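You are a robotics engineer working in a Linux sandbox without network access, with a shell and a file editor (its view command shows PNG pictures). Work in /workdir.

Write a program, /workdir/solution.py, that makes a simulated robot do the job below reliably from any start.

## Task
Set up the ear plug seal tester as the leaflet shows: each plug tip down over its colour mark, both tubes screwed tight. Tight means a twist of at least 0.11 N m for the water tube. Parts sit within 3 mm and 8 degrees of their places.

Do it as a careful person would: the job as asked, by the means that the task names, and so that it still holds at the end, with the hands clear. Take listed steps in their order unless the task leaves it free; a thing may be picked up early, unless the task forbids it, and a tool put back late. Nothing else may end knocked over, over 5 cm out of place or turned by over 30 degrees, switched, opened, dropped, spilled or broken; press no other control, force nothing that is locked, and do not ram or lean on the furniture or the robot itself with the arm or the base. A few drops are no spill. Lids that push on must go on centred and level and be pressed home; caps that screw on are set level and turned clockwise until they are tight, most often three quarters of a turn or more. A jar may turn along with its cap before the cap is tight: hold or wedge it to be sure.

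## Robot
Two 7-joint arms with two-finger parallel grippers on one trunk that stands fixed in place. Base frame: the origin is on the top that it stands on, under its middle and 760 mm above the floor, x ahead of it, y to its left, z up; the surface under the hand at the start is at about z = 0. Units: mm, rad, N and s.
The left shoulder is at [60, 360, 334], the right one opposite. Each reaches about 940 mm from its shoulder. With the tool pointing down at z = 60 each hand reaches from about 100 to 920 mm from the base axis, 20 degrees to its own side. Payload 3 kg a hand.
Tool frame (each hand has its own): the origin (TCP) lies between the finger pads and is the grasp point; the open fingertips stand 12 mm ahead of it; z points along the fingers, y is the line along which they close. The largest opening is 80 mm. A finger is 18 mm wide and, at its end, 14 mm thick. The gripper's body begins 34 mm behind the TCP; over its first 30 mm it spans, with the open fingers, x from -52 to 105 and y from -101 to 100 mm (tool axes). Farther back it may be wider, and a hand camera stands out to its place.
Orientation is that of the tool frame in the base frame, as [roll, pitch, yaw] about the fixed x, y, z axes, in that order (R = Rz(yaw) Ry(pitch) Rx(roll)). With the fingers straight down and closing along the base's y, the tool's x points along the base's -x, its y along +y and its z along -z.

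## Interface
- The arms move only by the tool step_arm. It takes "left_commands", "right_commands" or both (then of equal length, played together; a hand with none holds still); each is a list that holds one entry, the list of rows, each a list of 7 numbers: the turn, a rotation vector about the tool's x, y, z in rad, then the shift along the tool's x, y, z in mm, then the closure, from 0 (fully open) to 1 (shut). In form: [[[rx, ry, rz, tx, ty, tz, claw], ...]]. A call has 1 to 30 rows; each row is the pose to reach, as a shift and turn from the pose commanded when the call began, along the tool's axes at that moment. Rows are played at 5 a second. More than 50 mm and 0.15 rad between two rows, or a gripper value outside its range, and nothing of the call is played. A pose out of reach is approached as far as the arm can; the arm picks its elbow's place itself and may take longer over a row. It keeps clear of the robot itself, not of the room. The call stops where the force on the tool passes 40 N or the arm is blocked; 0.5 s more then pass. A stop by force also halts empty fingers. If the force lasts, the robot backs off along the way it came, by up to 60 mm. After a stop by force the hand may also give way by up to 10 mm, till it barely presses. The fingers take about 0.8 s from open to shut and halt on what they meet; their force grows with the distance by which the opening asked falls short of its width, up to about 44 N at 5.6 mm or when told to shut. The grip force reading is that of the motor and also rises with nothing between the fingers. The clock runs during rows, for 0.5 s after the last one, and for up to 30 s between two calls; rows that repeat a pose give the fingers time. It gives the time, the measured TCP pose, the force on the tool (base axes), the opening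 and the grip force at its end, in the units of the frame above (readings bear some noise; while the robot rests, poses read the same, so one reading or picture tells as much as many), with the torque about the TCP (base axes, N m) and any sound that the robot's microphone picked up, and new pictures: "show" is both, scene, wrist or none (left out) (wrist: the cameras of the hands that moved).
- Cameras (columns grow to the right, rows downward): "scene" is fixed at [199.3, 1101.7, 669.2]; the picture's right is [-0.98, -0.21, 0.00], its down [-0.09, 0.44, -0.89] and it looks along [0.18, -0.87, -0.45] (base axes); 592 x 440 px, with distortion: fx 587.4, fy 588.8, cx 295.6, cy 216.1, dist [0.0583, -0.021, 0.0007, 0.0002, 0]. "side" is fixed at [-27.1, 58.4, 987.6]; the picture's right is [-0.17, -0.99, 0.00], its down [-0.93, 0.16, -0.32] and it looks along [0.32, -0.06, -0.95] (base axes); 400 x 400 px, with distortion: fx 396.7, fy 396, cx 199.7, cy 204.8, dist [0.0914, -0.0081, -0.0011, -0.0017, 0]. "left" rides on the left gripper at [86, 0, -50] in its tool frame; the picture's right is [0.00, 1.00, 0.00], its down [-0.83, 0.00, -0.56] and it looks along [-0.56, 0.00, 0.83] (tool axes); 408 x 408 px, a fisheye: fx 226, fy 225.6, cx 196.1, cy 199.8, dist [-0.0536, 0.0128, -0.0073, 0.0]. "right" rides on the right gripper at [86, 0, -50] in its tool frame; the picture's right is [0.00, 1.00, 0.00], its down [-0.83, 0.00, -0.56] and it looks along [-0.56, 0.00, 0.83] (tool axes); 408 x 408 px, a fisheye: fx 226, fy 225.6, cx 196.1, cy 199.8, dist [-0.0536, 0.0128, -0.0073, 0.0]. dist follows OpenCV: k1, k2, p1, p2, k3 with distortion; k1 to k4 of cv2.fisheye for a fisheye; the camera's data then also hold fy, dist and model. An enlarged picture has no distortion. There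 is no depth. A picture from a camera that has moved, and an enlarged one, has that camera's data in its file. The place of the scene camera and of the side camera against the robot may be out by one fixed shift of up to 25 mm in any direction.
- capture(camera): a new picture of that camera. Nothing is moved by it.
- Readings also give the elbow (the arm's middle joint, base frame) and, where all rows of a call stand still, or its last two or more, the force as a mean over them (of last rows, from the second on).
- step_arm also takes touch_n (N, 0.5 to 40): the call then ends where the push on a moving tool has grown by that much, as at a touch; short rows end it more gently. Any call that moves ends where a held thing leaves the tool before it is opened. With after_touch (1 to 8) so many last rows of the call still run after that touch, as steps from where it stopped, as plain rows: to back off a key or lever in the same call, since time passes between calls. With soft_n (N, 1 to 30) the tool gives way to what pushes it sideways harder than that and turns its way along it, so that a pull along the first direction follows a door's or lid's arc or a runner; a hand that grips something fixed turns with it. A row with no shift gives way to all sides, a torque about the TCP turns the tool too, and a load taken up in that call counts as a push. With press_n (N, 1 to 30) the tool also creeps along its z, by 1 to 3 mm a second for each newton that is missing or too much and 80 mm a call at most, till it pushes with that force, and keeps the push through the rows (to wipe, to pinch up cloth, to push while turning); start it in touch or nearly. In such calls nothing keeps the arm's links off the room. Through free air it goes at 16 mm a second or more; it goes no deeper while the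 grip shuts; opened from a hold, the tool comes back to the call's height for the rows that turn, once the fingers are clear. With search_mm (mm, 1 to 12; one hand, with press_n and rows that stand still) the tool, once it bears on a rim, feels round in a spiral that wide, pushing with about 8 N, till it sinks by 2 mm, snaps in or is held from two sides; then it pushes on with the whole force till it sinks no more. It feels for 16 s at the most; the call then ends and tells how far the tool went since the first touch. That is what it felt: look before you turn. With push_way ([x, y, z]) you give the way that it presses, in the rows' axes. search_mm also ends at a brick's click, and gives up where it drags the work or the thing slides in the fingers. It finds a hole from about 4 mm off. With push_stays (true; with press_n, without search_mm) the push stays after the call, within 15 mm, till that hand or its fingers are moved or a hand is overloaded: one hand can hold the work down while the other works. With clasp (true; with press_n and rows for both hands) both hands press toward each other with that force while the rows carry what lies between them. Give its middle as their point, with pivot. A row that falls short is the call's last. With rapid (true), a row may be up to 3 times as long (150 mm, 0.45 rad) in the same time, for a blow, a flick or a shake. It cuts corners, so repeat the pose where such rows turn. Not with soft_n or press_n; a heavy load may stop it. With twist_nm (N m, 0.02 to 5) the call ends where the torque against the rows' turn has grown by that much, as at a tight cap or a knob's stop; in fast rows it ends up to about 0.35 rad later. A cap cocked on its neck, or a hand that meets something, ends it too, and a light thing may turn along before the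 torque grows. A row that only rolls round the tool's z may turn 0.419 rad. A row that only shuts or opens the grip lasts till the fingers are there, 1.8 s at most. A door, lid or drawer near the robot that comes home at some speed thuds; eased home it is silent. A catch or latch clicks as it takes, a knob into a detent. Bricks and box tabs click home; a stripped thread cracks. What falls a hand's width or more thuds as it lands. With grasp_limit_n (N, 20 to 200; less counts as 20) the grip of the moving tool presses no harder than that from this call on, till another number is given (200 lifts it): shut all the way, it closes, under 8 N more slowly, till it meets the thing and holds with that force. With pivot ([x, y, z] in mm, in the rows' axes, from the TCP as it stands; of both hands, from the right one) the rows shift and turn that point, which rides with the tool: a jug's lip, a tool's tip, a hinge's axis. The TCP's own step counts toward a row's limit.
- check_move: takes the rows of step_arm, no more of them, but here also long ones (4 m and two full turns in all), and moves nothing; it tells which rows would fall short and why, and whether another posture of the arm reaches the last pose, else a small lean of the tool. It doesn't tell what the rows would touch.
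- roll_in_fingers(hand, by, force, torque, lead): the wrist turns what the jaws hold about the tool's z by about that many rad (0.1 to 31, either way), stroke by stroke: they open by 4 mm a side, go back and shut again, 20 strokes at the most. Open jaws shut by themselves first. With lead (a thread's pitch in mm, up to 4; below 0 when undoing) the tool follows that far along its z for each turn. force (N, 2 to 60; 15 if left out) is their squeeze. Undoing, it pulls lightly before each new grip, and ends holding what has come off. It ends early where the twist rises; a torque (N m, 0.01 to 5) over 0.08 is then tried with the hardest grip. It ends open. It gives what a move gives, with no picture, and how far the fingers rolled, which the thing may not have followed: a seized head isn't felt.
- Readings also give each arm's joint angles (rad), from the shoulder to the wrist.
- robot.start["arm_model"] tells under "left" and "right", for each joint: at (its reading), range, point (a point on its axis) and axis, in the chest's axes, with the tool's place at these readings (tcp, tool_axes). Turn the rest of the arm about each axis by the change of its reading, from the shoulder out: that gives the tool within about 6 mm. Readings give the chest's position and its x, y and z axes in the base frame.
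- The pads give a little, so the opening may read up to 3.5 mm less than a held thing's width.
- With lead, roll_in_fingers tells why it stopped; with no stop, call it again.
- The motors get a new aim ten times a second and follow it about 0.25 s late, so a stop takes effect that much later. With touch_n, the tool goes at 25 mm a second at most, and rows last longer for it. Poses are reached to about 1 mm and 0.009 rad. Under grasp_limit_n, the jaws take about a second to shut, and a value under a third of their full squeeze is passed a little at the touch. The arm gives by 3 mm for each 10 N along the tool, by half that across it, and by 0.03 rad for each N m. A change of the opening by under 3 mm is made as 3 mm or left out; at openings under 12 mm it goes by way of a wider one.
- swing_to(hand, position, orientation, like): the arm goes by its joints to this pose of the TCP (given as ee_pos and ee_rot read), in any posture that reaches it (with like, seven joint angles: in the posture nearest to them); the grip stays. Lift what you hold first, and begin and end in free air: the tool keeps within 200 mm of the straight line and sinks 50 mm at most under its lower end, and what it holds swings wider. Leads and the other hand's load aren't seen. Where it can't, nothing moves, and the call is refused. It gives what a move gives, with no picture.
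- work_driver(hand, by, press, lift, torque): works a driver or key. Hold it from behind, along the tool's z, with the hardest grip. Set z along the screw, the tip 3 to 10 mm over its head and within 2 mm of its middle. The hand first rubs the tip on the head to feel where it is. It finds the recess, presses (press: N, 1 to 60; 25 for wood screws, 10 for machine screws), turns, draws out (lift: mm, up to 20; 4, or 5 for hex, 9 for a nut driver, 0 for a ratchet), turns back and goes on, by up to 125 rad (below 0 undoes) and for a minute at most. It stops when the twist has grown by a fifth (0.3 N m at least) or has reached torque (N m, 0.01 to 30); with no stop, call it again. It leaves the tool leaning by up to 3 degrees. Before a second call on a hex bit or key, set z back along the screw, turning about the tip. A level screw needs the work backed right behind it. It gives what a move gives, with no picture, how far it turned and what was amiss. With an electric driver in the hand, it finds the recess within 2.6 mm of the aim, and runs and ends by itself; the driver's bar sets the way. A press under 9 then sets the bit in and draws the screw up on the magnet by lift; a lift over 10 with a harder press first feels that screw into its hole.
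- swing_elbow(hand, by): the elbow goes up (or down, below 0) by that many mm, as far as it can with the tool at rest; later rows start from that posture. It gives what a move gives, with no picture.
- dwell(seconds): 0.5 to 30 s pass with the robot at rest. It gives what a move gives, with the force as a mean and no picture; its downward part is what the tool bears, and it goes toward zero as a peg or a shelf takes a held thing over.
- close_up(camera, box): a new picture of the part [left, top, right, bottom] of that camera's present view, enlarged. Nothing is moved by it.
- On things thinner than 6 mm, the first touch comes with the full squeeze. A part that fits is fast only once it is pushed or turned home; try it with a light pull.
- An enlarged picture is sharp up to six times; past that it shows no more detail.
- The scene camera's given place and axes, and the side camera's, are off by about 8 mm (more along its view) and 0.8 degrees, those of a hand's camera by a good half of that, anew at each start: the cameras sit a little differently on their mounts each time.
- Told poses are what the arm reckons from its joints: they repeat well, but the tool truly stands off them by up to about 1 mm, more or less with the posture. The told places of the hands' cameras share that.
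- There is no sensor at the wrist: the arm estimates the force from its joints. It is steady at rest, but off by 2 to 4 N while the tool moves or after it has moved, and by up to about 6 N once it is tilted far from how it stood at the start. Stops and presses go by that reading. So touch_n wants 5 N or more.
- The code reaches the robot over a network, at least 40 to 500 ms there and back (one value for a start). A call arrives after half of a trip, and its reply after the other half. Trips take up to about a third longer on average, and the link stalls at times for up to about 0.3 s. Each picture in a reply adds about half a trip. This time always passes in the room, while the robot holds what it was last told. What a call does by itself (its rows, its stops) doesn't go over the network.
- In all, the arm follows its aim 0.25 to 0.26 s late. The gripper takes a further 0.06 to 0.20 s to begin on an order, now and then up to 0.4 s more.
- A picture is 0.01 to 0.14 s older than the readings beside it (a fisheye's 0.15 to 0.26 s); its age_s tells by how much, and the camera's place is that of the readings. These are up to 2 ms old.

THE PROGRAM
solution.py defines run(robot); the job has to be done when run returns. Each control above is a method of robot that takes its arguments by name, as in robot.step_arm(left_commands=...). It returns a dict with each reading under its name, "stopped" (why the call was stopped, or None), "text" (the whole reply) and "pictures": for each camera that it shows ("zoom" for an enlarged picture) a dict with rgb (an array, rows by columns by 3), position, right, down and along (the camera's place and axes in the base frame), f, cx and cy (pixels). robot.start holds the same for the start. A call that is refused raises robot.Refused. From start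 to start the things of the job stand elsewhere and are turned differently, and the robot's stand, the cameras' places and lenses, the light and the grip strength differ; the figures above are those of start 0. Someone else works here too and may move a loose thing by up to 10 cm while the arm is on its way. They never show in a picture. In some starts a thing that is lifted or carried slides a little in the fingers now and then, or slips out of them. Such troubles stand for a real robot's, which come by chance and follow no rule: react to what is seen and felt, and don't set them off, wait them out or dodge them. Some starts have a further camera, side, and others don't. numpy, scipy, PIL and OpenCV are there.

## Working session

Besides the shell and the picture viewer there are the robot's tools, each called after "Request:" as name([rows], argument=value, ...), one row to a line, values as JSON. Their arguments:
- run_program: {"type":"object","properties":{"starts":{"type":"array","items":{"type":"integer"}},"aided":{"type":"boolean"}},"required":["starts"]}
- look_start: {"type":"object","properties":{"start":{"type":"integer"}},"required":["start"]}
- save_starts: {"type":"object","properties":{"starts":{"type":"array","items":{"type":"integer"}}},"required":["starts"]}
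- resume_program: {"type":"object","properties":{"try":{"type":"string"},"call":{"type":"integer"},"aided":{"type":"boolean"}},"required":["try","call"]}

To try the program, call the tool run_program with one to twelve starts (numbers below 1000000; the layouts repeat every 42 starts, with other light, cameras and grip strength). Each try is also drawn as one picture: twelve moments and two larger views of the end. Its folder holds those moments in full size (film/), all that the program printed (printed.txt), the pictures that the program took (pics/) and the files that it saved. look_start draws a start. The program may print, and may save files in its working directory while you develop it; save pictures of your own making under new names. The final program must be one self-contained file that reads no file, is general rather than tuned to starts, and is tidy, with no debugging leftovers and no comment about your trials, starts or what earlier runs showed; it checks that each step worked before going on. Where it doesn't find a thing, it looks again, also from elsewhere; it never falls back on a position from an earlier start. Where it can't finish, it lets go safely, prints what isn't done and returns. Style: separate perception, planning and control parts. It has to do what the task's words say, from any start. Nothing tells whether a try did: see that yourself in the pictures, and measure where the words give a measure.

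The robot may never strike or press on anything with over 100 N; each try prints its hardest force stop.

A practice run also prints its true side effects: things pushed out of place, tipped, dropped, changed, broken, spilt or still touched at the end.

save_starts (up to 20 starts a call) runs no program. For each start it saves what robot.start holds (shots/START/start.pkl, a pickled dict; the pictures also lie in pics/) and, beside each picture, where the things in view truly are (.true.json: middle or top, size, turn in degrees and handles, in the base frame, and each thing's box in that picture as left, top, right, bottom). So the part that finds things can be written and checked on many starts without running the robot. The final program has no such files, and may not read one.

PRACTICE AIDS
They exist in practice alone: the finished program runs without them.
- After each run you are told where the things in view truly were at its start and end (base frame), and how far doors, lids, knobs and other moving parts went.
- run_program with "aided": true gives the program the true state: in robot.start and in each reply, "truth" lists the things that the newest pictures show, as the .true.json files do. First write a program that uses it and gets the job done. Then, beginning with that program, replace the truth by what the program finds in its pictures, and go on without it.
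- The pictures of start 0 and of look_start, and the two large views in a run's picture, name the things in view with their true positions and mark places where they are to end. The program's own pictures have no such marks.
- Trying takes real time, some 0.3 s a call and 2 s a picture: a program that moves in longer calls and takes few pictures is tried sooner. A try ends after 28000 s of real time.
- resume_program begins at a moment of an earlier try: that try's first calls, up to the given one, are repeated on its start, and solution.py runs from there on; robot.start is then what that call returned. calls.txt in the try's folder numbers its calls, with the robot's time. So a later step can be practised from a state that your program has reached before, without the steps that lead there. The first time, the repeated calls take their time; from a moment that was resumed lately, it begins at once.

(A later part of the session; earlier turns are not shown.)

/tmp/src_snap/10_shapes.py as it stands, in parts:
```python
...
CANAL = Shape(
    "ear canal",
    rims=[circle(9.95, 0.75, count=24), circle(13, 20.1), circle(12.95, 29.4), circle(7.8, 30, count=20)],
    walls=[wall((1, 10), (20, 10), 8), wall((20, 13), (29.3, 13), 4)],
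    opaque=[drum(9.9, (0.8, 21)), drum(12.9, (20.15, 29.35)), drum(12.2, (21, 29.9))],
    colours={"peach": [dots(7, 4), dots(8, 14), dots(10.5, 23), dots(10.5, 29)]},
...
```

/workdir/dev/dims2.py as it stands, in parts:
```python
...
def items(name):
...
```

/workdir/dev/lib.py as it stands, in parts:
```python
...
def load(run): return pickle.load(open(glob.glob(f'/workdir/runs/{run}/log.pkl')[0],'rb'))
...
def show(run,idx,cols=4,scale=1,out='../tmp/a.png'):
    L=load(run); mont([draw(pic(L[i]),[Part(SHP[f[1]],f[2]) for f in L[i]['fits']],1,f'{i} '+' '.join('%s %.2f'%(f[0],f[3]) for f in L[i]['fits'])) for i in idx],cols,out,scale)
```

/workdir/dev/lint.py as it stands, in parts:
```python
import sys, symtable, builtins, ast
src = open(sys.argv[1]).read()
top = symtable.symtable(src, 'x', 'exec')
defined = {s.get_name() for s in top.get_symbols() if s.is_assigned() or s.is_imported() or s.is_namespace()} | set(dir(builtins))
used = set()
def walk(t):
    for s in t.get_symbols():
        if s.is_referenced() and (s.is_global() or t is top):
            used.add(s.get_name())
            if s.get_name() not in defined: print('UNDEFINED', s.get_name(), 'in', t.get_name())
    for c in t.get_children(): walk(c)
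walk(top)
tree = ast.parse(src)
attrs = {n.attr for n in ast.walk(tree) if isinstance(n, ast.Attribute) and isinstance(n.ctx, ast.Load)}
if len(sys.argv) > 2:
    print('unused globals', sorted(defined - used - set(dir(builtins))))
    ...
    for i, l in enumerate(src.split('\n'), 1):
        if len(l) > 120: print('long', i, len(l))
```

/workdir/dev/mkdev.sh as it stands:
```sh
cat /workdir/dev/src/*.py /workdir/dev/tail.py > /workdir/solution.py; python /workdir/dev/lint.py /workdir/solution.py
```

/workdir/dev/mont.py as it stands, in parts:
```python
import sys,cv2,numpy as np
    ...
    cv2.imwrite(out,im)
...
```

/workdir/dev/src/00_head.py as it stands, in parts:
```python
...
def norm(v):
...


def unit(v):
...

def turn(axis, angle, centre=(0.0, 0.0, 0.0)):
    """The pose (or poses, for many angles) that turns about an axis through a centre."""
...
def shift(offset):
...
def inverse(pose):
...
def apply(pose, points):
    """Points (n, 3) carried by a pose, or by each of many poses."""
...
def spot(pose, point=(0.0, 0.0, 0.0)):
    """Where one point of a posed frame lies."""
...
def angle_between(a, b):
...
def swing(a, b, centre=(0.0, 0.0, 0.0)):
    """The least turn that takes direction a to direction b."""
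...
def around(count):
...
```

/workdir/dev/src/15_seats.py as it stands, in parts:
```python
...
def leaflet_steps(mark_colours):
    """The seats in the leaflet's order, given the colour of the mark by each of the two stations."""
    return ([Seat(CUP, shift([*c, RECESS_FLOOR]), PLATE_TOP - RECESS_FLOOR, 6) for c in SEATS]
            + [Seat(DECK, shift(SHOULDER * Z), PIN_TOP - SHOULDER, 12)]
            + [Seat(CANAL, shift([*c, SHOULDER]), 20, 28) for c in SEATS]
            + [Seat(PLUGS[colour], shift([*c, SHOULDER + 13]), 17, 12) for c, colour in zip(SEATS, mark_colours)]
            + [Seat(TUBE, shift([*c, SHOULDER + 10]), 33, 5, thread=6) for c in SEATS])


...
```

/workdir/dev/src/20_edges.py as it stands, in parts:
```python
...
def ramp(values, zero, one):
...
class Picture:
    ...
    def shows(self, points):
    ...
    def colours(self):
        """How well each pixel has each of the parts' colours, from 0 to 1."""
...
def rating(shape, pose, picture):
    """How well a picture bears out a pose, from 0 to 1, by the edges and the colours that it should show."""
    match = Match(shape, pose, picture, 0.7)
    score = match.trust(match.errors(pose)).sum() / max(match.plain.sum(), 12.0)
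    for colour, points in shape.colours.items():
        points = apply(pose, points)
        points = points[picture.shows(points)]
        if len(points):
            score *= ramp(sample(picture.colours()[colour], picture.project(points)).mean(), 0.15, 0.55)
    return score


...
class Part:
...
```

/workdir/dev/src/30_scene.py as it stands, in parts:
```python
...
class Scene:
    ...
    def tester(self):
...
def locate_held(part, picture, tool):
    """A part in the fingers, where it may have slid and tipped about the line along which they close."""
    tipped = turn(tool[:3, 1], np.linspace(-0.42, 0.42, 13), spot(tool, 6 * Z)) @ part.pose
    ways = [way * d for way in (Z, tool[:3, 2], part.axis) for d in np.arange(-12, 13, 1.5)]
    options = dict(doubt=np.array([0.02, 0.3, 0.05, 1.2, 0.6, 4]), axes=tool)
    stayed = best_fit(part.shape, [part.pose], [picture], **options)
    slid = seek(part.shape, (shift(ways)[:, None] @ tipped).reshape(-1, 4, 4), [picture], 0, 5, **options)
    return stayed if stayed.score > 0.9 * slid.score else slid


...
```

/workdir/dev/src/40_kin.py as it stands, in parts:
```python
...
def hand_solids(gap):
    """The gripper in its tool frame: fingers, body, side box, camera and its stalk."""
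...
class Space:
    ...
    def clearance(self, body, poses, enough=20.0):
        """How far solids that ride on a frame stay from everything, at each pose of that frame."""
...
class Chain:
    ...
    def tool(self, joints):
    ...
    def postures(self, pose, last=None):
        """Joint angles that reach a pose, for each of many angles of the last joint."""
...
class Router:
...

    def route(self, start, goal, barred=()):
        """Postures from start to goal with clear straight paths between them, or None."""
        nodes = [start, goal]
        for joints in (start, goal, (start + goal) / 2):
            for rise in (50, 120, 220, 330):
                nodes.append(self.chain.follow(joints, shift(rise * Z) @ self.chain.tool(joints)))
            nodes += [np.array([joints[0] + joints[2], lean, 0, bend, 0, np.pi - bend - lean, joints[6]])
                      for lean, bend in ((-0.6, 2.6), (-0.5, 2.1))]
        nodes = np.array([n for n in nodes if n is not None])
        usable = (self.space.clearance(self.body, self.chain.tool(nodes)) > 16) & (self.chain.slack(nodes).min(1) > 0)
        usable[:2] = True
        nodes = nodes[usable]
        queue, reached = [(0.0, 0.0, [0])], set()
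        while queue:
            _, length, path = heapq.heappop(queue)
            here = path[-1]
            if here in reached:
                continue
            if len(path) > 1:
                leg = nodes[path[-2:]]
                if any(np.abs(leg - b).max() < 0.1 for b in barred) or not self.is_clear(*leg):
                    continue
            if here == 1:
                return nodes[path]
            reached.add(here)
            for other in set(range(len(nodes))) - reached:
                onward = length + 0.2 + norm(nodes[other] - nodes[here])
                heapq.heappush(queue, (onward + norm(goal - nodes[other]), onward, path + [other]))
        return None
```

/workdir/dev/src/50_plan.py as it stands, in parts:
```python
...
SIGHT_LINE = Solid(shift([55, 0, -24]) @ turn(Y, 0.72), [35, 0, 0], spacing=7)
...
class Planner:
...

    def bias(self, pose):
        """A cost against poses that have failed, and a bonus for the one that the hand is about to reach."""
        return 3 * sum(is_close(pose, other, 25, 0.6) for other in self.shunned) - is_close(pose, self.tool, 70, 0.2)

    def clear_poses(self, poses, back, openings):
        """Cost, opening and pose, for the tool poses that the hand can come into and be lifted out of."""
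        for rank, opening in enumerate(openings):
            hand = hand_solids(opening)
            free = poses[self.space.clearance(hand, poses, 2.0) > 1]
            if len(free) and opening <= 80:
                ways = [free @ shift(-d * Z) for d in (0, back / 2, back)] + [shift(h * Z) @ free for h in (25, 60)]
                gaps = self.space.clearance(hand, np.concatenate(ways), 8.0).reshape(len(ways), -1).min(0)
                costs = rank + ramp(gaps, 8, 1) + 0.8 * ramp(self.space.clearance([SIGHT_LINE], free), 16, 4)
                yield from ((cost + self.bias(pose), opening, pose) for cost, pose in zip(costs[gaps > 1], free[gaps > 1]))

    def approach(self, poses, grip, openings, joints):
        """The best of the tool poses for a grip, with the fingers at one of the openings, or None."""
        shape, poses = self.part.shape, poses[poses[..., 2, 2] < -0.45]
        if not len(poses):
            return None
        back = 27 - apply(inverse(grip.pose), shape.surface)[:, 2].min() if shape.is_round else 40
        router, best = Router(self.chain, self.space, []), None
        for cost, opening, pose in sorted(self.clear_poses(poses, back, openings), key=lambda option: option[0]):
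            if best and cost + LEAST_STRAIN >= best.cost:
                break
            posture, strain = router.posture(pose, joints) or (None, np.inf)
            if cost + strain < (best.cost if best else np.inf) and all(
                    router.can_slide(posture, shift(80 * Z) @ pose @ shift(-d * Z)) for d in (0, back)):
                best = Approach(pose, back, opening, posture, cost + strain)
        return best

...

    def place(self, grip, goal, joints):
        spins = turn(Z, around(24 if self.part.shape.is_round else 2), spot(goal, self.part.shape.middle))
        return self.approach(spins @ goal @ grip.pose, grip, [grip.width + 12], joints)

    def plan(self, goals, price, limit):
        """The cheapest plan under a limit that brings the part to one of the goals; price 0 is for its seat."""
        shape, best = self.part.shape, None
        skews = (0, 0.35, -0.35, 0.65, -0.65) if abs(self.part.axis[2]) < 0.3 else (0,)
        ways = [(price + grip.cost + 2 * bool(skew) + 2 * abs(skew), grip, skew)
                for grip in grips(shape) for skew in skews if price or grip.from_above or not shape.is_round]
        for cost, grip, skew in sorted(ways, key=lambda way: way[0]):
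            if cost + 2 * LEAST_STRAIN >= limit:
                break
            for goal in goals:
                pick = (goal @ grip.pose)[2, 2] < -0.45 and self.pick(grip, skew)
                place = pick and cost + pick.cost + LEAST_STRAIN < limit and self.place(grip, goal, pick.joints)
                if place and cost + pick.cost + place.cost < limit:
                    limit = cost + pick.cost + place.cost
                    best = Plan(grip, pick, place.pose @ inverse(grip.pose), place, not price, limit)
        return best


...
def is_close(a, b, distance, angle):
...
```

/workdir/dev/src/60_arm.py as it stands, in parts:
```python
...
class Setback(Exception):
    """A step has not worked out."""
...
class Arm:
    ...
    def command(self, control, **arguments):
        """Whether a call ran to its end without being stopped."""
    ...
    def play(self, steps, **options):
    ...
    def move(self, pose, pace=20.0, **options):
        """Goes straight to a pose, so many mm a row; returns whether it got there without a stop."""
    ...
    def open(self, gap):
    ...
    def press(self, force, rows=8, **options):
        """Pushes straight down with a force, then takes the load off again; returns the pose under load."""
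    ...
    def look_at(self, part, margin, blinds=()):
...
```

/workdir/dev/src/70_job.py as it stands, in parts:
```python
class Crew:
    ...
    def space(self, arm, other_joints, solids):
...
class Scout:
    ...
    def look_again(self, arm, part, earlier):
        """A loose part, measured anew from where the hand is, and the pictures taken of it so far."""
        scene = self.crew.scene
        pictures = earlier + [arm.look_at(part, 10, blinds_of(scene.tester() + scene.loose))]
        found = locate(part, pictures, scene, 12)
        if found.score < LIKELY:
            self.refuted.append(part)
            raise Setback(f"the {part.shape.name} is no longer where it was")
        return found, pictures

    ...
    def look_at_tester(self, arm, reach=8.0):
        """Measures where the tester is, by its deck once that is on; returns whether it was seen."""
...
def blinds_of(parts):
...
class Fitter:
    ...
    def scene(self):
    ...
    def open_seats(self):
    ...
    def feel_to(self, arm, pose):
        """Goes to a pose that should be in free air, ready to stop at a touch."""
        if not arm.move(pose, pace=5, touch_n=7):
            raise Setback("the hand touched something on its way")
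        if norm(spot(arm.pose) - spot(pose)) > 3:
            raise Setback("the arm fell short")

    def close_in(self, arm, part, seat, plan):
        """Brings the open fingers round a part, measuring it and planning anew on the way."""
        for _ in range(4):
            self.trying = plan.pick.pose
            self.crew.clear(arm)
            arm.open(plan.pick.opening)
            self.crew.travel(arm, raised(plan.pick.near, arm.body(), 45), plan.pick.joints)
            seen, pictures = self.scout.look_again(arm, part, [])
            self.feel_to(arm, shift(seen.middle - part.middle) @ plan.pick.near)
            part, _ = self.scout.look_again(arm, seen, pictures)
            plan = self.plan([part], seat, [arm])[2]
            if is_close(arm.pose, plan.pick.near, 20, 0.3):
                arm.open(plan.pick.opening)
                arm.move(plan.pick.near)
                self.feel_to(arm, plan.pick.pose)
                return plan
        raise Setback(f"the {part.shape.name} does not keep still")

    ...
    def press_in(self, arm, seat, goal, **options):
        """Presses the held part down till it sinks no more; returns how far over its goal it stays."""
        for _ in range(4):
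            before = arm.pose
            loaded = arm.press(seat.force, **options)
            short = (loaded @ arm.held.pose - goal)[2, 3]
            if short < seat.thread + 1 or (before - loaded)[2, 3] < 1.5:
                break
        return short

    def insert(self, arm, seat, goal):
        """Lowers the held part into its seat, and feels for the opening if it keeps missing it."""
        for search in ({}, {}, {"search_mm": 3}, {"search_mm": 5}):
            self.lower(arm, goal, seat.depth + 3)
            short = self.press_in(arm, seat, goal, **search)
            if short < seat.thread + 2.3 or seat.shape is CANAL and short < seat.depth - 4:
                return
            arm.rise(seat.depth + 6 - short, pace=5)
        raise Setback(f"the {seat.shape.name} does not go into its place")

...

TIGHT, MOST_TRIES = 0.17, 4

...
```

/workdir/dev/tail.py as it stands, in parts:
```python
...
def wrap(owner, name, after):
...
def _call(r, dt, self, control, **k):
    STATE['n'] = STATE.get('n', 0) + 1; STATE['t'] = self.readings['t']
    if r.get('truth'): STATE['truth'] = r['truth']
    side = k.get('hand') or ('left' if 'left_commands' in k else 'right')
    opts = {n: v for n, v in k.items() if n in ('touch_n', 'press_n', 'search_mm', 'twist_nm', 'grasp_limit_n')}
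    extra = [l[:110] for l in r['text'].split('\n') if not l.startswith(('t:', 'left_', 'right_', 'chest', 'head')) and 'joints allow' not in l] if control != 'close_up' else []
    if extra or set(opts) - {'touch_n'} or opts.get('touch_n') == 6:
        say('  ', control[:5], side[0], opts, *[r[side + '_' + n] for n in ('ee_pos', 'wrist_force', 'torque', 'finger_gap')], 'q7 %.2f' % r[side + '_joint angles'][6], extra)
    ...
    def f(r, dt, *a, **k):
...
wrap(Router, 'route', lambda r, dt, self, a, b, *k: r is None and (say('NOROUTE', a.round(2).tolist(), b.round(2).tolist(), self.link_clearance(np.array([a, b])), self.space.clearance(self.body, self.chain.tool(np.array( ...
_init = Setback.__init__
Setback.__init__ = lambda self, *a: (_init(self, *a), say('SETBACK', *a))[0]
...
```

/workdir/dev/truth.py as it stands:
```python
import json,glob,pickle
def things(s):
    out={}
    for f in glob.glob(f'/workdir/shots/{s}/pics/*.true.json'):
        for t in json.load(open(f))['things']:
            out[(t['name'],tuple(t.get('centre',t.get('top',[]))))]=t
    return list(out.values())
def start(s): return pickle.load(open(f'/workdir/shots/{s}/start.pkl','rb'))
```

```bash
cd /workdir/dev; export OMP_NUM_THREADS=1; python - <<'E'
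from lib import *
L=load('015_start46')
print(L[5]['truth'][0])
last={}
for i,e in enumerate(L):
    T=sorted([tuple(t['centre']) for t in e['truth'] if t['name']=='water tube' and t['centre'][1]>-250])
    if T and T!=last: print(i,e['call'],T,spot(e['tool'])); last=T
show('015_start46',[209,210,174,175],4)
E
grep -E "^(449|451) " ../runs/015_start46/log.txt | cut -c1-150;  grep "loc ear canal .47" ../runs/015_start46/log.txt | head -3| cut -c1-150
```

```text
{'name': 'tester deck', 'centre': [196.0, 122.0, 17.0], 'size': [172.0, 48.0, 20.0], 'yaw': -93.0, 'tilt': 15, 'foot_top_z': [0.0, 34.0]}
0 6 [(420.0, -146.0, 46.0)] [342.8 235.  290.5]
100 238 [(373.0, -168.0, 46.0)] [ 492.4 -154.7  110.8]
449 719 loc ear canal [474.  -95.3  12. ] t82 r0.66 | err [ 1.  -1.3  0. ] t81 #209
451 724 loc ear canal [473.9 -95.6  10.8] t82 r0.39 | err [ 0.9 -1.6 -1.2] t81 #210
451 724 SETBACK no ear canal was found within reach
384 599 loc ear canal [473.  -94.8  12. ] t82 r0.50 | err [ 0.  -0.8  0. ] t81 #178
449 719 loc ear canal [474.  -95.3  12. ] t82 r0.66 | err [ 1.  -1.3  0. ] t81 #209
451 724 loc ear canal [473.9 -95.6  10.8] t82 r0.39 | err [ 0.9 -1.6 -1.2] t81 #210
```

View /workdir/tmp/a.png

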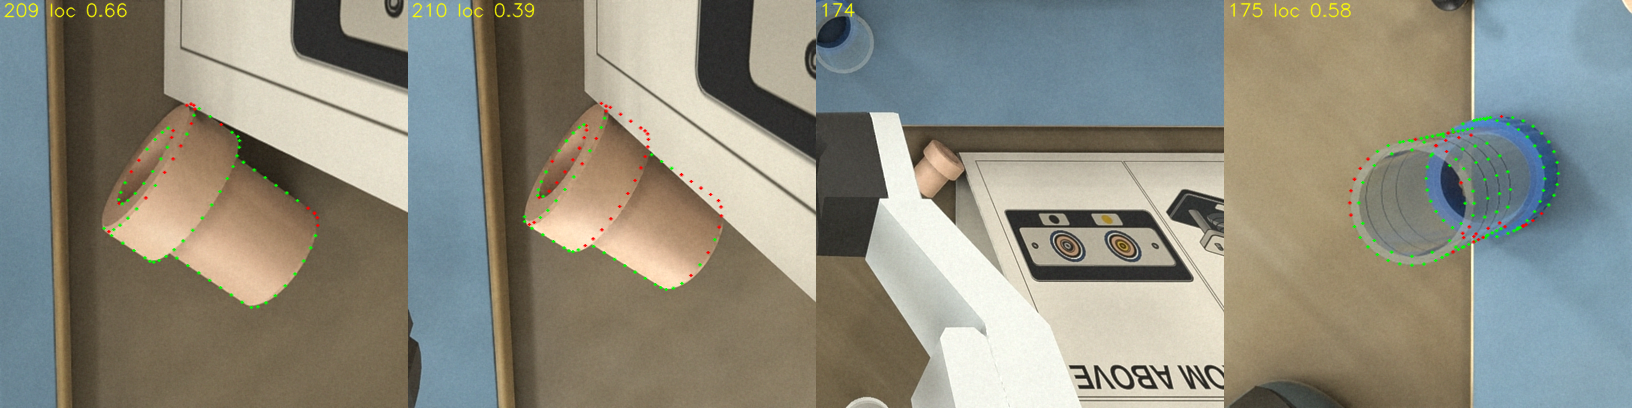

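```bash
cd /workdir/dev; export OMP_NUM_THREADS=1; grep "loc deck" ../runs/015_start46/log.txt | cut -c1-120; python -c "
from lib import *
show('015_start46',[54+2,57,58,59,89,90,91,92],4)"
```

```text
63 79 loc deck [195.7 122.2  14.6] t14 r0.69 | err [-0.3  0.2 -2.4] t15 #37
129 211 loc deck [197.  121.9  15.5] t15 r0.69 | err [ 1.  -0.1 -1.5] t15 #56
131 215 loc deck [196.9 122.1  15.8] t15 r0.62 | err [ 0.9  0.1 -1.2] t15 #57
136 226 loc deck [196.  120.7  15.5] t14 r0.62 | err [ 0.  -1.3 -1.5] t15 #58
138 230 loc deck [196.2 120.5  15.7] t14 r0.57 | err [ 0.2 -1.5 -1.3] t15 #59
189 300 loc deck [194.7 122.   14.6] t12 r0.71 | err [-0.3  0.  -2.4] t14 #88
194 320 loc deck [196.4 121.7  15.5] t14 r0.70 | err [ 1.4 -0.3 -1.5] t14 #89
196 324 loc deck [196.4 121.9  15.9] t14 r0.56 | err [ 1.4 -0.1 -1.1] t14 #90
202 335 loc deck [197.1 121.1  16.1] t13 r0.71 | err [ 2.1 -0.9 -0.9] t14 #91
204 339 loc deck [197.3 121.   16. ] t13 r0.55 | err [ 2.3 -1.  -1. ] t14 #92
210 349 loc deck [196.4 121.5  15.6] t14 r0.71 | err [ 1.4 -0.5 -1.4] t14 #93
212 353 loc deck [195.9 122.2  17.3] t14 r0.36 | err [0.9 0.2 0.3] t14 #94
```

View /workdir/tmp/a.png

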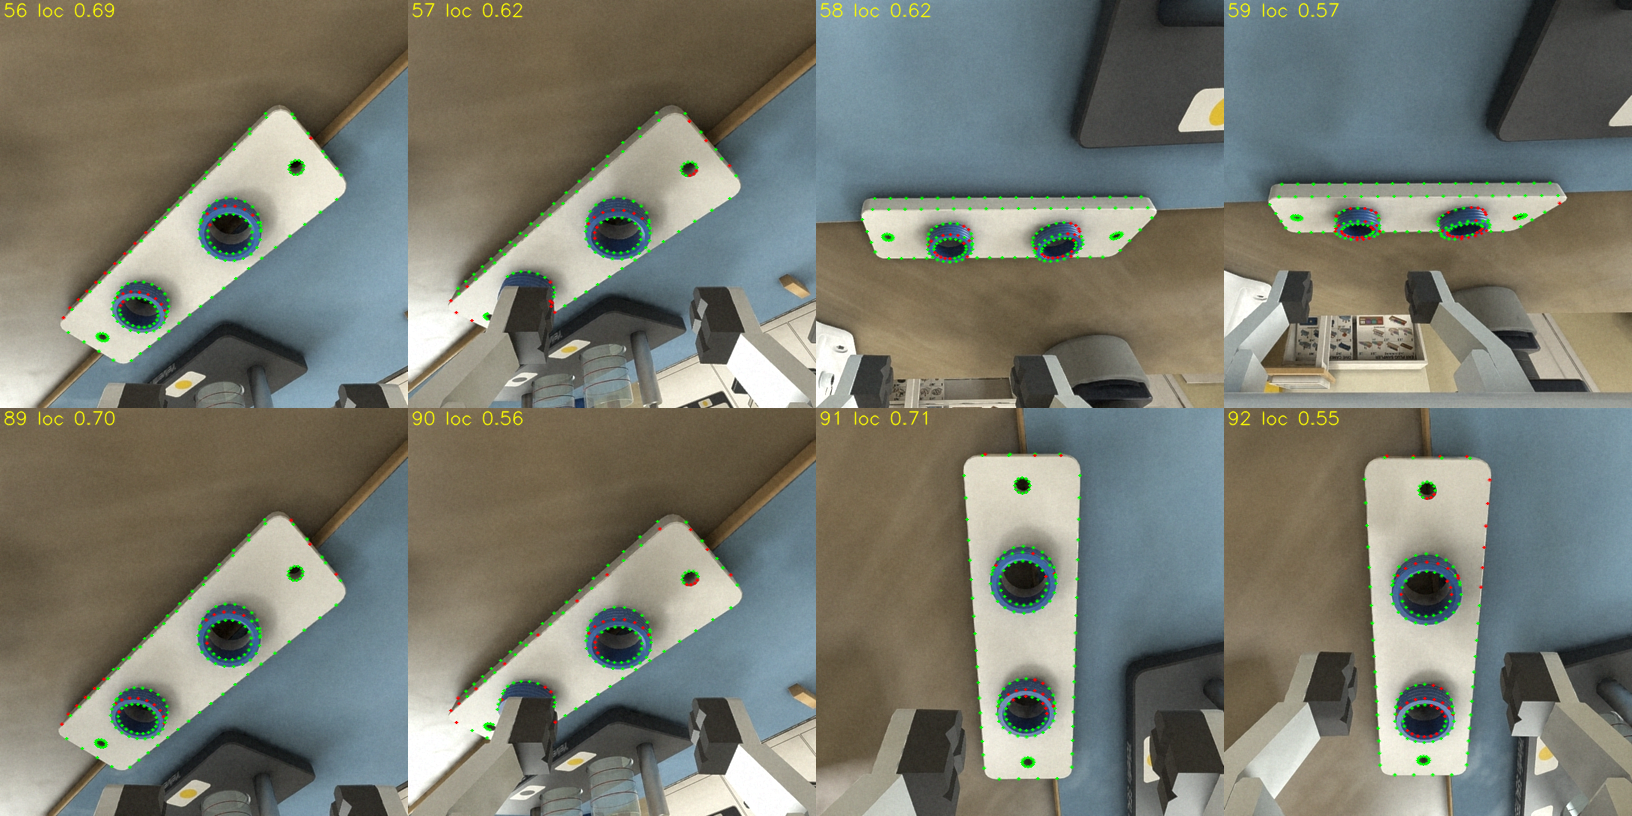

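```bash
cd /workdir/dev; cat > ed.py <<'E'
def sub(f, a, b, n=1):
    p = '/workdir/dev/' + (f if f.endswith('.py') else __import__('glob').glob('/workdir/dev/src/' + f + '*')[0][13:])
    s = open(p).read()
    assert s.count(a) == n, (f, s.count(a), a[:70])
    open(p, 'w').write(s.replace(a, b))
def span(f, a, z, b):
    """replace from the start of a up to (not including) z"""
    p = '/workdir/dev/' + (f if f.endswith('.py') else __import__('glob').glob('/workdir/dev/src/' + f + '*')[0][13:])
    s = open(p).read()
    assert s.count(a) == 1, (f, s.count(a), a[:70])
    i = s.index(a); j = s.index(z, i + 1) if z else len(s)
    open(p, 'w').write(s[:i] + b + s[j:])
E
python - <<'E'
from ed import *
sub('20', """    for colour, points in shape.colours.items():
        points = apply(pose, points)
        points = points[picture.shows(points)]
        if len(points):
""", """    for colour, points in shape.colours.items():
        points = apply(pose, points)
        points = points[picture.shows(points)]
        if len(points) and shape.is_round:
""")
sub('30', """    return stayed if stayed.score > 0.9 * slid.score else slid
""", """    found = stayed if stayed.score > 0.9 * slid.score else slid
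    return trued(found, part, picture.eye, spot(tool)) if part.shape.is_round else found


def trued(found, expected, eye, grasp):
    \"\"\"One picture tells a round part's distance and slight lean poorly; these are taken from how it was gripped.\"\"\"
    pose, ray = found.pose, unit(found.middle - eye)
    if angle_between(found.axis, expected.axis) < 0.065:
        pose = swing(found.axis, expected.axis, found.middle) @ pose
    gripped = spot(expected.pose, spot(inverse(expected.pose), grasp) * Z)
    depth = np.linalg.lstsq(np.c_[ray, pose[:3, 2]], gripped - spot(pose), rcond=0.2)[0][0]
    return Part(found.shape, shift(np.clip(depth, -2.5, 2.5) * ray) @ pose, found.score)
""")
span('40', "    def route(self", "        nodes = np.array([n for n in nodes", '''    def route(self, start, goal, barred=()):
        """Postures from start to goal with clear straight paths between them, or None."""
        nodes = [start, goal]
        for joints in (start, goal, (start + goal) / 2):
            for rise in (50, 120, 220, 330):
                found = self.chain.postures(shift(rise * Z) @ self.chain.tool(joints))
                nodes += list(found[np.argsort(norm(found - joints))[:1]])
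            nodes += [np.array([joints[0] + joints[2], lean, 0, bend, 0, np.pi - bend - lean, joints[6]])
                      for lean, bend in ((-0.6, 2.6), (-0.5, 2.1))]
        detours = np.linspace(start, goal, 60) + np.random.default_rng(len(barred)).normal(0, 0.3, (60, 7))
        route = self.search(np.array(nodes), barred)
        return self.search(np.r_[nodes, detours], barred) if route is None else route

    def search(self, nodes, barred):
        """The shortest clear way from the first to the second of some postures, by way of the others, or None."""
''')
sub('40', "        nodes = np.array([n for n in nodes if n is not None])\n", "")
sub('40', "norm(goal - nodes[other])", "norm(nodes[1] - nodes[other])")
span('50', "    def bias(self", "    def approach(self", '''    def clear_poses(self, poses, back, openings):
        """Cost, opening and pose, for the tool poses that the hand can come into and be lifted out of.

        Poses that have failed cost more. The one that the hand is about to reach costs less and needs less room.
        """
        at_hand = np.array([is_close(pose, self.tool, 70, 0.2) for pose in poses])
        for rank, opening in enumerate(openings):
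            hand = hand_solids(opening)
            fits = self.space.clearance(hand, poses, 2.0) + 1.7 * at_hand > 1
            if fits.any() and opening <= 80:
                free = poses[fits]
                ways = [free @ shift(-d * Z) for d in (0, back / 2, back)] + [shift(h * Z) @ free for h in (25, 60)]
                gaps = self.space.clearance(hand, np.concatenate(ways), 8.0).reshape(len(ways), -1).min(0)
                costs = rank + ramp(gaps, 8, 1) + 0.8 * ramp(self.space.clearance([SIGHT_LINE], free), 16, 4)
                for pose, gap, cost, bonus in zip(free, gaps, costs, at_hand[fits]):
                    if gap + 1.7 * bonus > 1:
                        failures = sum(is_close(pose, other, 25, 0.6) for other in self.shunned)
                        yield cost + 3 * failures - bonus, opening, pose

''')
span('50', "    def place(self", "    def plan(self", '''    def place(self, grip, goal, joints):
        shape = self.part.shape
        poses = turn(Z, around(24 if shape.is_round else 2), spot(goal, shape.middle)) @ goal @ grip.pose
        poses = poses[self.space.clearance(hand_solids(grip.width - 1.5)[:4], poses, 2.0) > 0.3]
        return self.approach(poses, grip, [grip.width + 12], joints)

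''')
sub('15', "20, 28) for c", "20, 8) for c")
sub('15', "17, 12) for c", "17, 8) for c")
sub('70', "pictures = earlier + [arm.look_at(part, 10, blinds_of(scene.tester() + scene.loose))]", "pictures = earlier + [arm.look_at(part, 10, scene.room + blinds_of(scene.tester() + scene.loose))]")
span('70', "        if not arm.move(pose, pace=5, touch_n=7):", "    def close_in", '''        free = arm.move(pose, pace=5, touch_n=7)
        if norm(spot(arm.pose) - spot(pose)) > 2.5:
            raise Setback("the arm fell short" if free else "the hand touched something on its way")

''')
span('70', "        for _ in range(4):\n            before = arm.pose", "        return short\n", '''        short = (arm.press(seat.force, **options) @ arm.held.pose - goal)[2, 3]
        for force in (seat.force + 6, seat.force + 14):
            if seat.thread + 1.5 < short < seat.depth - 4:
                short = (arm.press(force) @ arm.held.pose - goal)[2, 3]
''')
sub('70', "Presses the held part down till it sinks no more; returns", "Presses the held part down, harder if it sticks half way in; returns")
sub('70', "if short < seat.thread + 2.3 or seat.shape is CANAL and short < seat.depth - 4:", "if short < seat.thread + 2.3:")
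sub('70', "TIGHT, MOST_TRIES = 0.17, 4", "TIGHT, MOST_TRIES = 0.2, 6")
sub('tail.py', "('t:', 'left_', 'right_', 'chest', 'head')", "('t:', 'left_', 'right_', 'chest', 'head', 'stops so far')")
sub('tail.py', "extra = [l[:110] for l", "extra = [l.replace('the force on the tool changed by as much as was asked', 'TOUCH').replace(' (right hand)', '').replace(' (left hand)', '').split('; the commanded')[0][:110] for l")
sub('tail.py', "if extra or set(opts)", "if extra or control == 'dwell' or set(opts)")
sub('tail.py', "_init = Setback.__init__", '''def _screw(r, dt, self, arm, goal):
    if len(self.open_seats()) == 1:
        d = lambda: [arm.command('dwell', seconds=1.5) for _ in range(2)]
        d()
        for k in range(4):
            arm.play([[0, 0, 0.015, 0, 0, 0], [0, 0, 0.03, 0, 0, 0]]); d()
            self.scout.look_at_tester(arm)
        arm.open(46); d()
wrap(Fitter, 'screw_tight', _screw)
_init = Setback.__init__''')
E
sh mkdev.sh; export OMP_NUM_THREADS=1; cat t_plan.py | head -40; timeout 500 python t_plan.py 1 6 7 8 29 2>&1 | cut -c1-200 | tail -60
```

```text
from lib import *
from truth import *
from t_az import plan
from multiprocessing import Pool
SH={'drip cup':CUP,'model ear canal':CANAL,'test ear plug':PLUGS['yellow'],'tester deck':DECK,'water tube':TUBE}
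def job(s):
    rng=np.random.default_rng(s); T=things(s); st=start(s); out=[]
    lf=[t for t in T if t['name']=='tester leaflet'][0]['centre']; c=[297-50*(lf[0]<535),50*(lf[1]>160),9.]; sc=Scene(shift(c))
    for t in T:
        if t['name'] in SH:
            sh=SH[t['name']]; tl=np.radians(t['tilt'])
            R=turn(Z,np.radians(t['yaw']+90))@turn(Y,tl) if sh is DECK else turn(Z,rng.normal(0,.12)+(np.sign(t['centre'][1]-c[1])*np.pi/2 if abs(t['centre'][1]-c[1])>345 else np.pi*(t['centre'][0]<c[0])))@turn(Y,tl)
            if sh is DECK and (R[0,2]>0)!=(t['centre'][0]>c[0]): R=turn(Z,np.pi)@R
            P=shift(t['centre']-spot(R,sh.middle))@R; S=apply(P,sh.surface); low=(S[:,2]-sc.level(S)).min()
            sc.loose.append(Part(sh,shift(max(0,-low)*Z)@P))
    ch={h:Chain(st['arm_model'][h],shift(st['chest position'])) for h in('left','right')}
    park={h:Router(ch[h],Space(MAST),[]).posture(shift([300,sg*390,580])@DOWN)[0] for h,sg in(('left',1),('right',-1))}
    for seat in leaflet_steps(['yellow','yellow']):
        ps=[p for p in sc.loose if p.shape is seat.shape]
        if not ps: sc.filled.append(seat); continue
        p=max(ps,key=lambda p:p.middle[1]); sc.loose.remove(p); t0=time.time(); best=None
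        best=plan(p,seat,sc,ch,park)
        dt=time.time()-t0
        if not best: out.append(f'{s} {p.shape.name} {p.middle.round()} tilt {tilt(p):.0f} NONE {dt:.0f}s')
        else:
            pl=best[0]; c0=pl.cost
            if c0>(4.5 if pl.final else 8.5) or dt>25: out.append(f'{s} {p.shape.name} {p.middle.round()} tilt {tilt(p):.0f} {best[1]} {best[2]} g{pl.grip.cost:.1f} p{pl.pick.cost:.1f} q{pl.place.cost:.1f} {dt:.0f}s')
        out.append((seat.shape.name,tilt(p)>50,dt)); sc.filled.append(seat)
    return out
if __name__=='__main__':
    D={}
    for o in Pool(2).imap(job,[int(a) for a in sys.argv[1:]] or range(42)):
        for l in o:
            if isinstance(l,str): print(l,flush=True)
            else: D.setdefault(l[:2],[]).append(l[2])
    print({k:round(float(np.mean(v)),1) for k,v in D.items()})
6 ear canal [ 472. -129.   12.] tilt 84 left 5 g3.7 p1.4 q0.1 9s
7 water tube [ 530. -102.   18.] tilt 92 NONE 10s
8 ear canal [ 473. -116.   12.] tilt 84 left 5 g3.9 p1.4 q1.0 9s
29 ear canal [ 466. -124.   12.] tilt 84 left 5 g3.4 p1.4 q0.1 12s
29 ear canal [ 183. -128.   12.] tilt 84 left 5 g3.0 p0.5 q0.1 13s
{('drip cup', np.False_): 3.9, ('deck', np.False_): 0.6, ('ear canal', np.False_): 1.0, ('yellow plug', np.False_): 1.2, ('water tube', np.False_): 0.9, ('ear canal', np.True_): 10.7, ('water tube', n
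```

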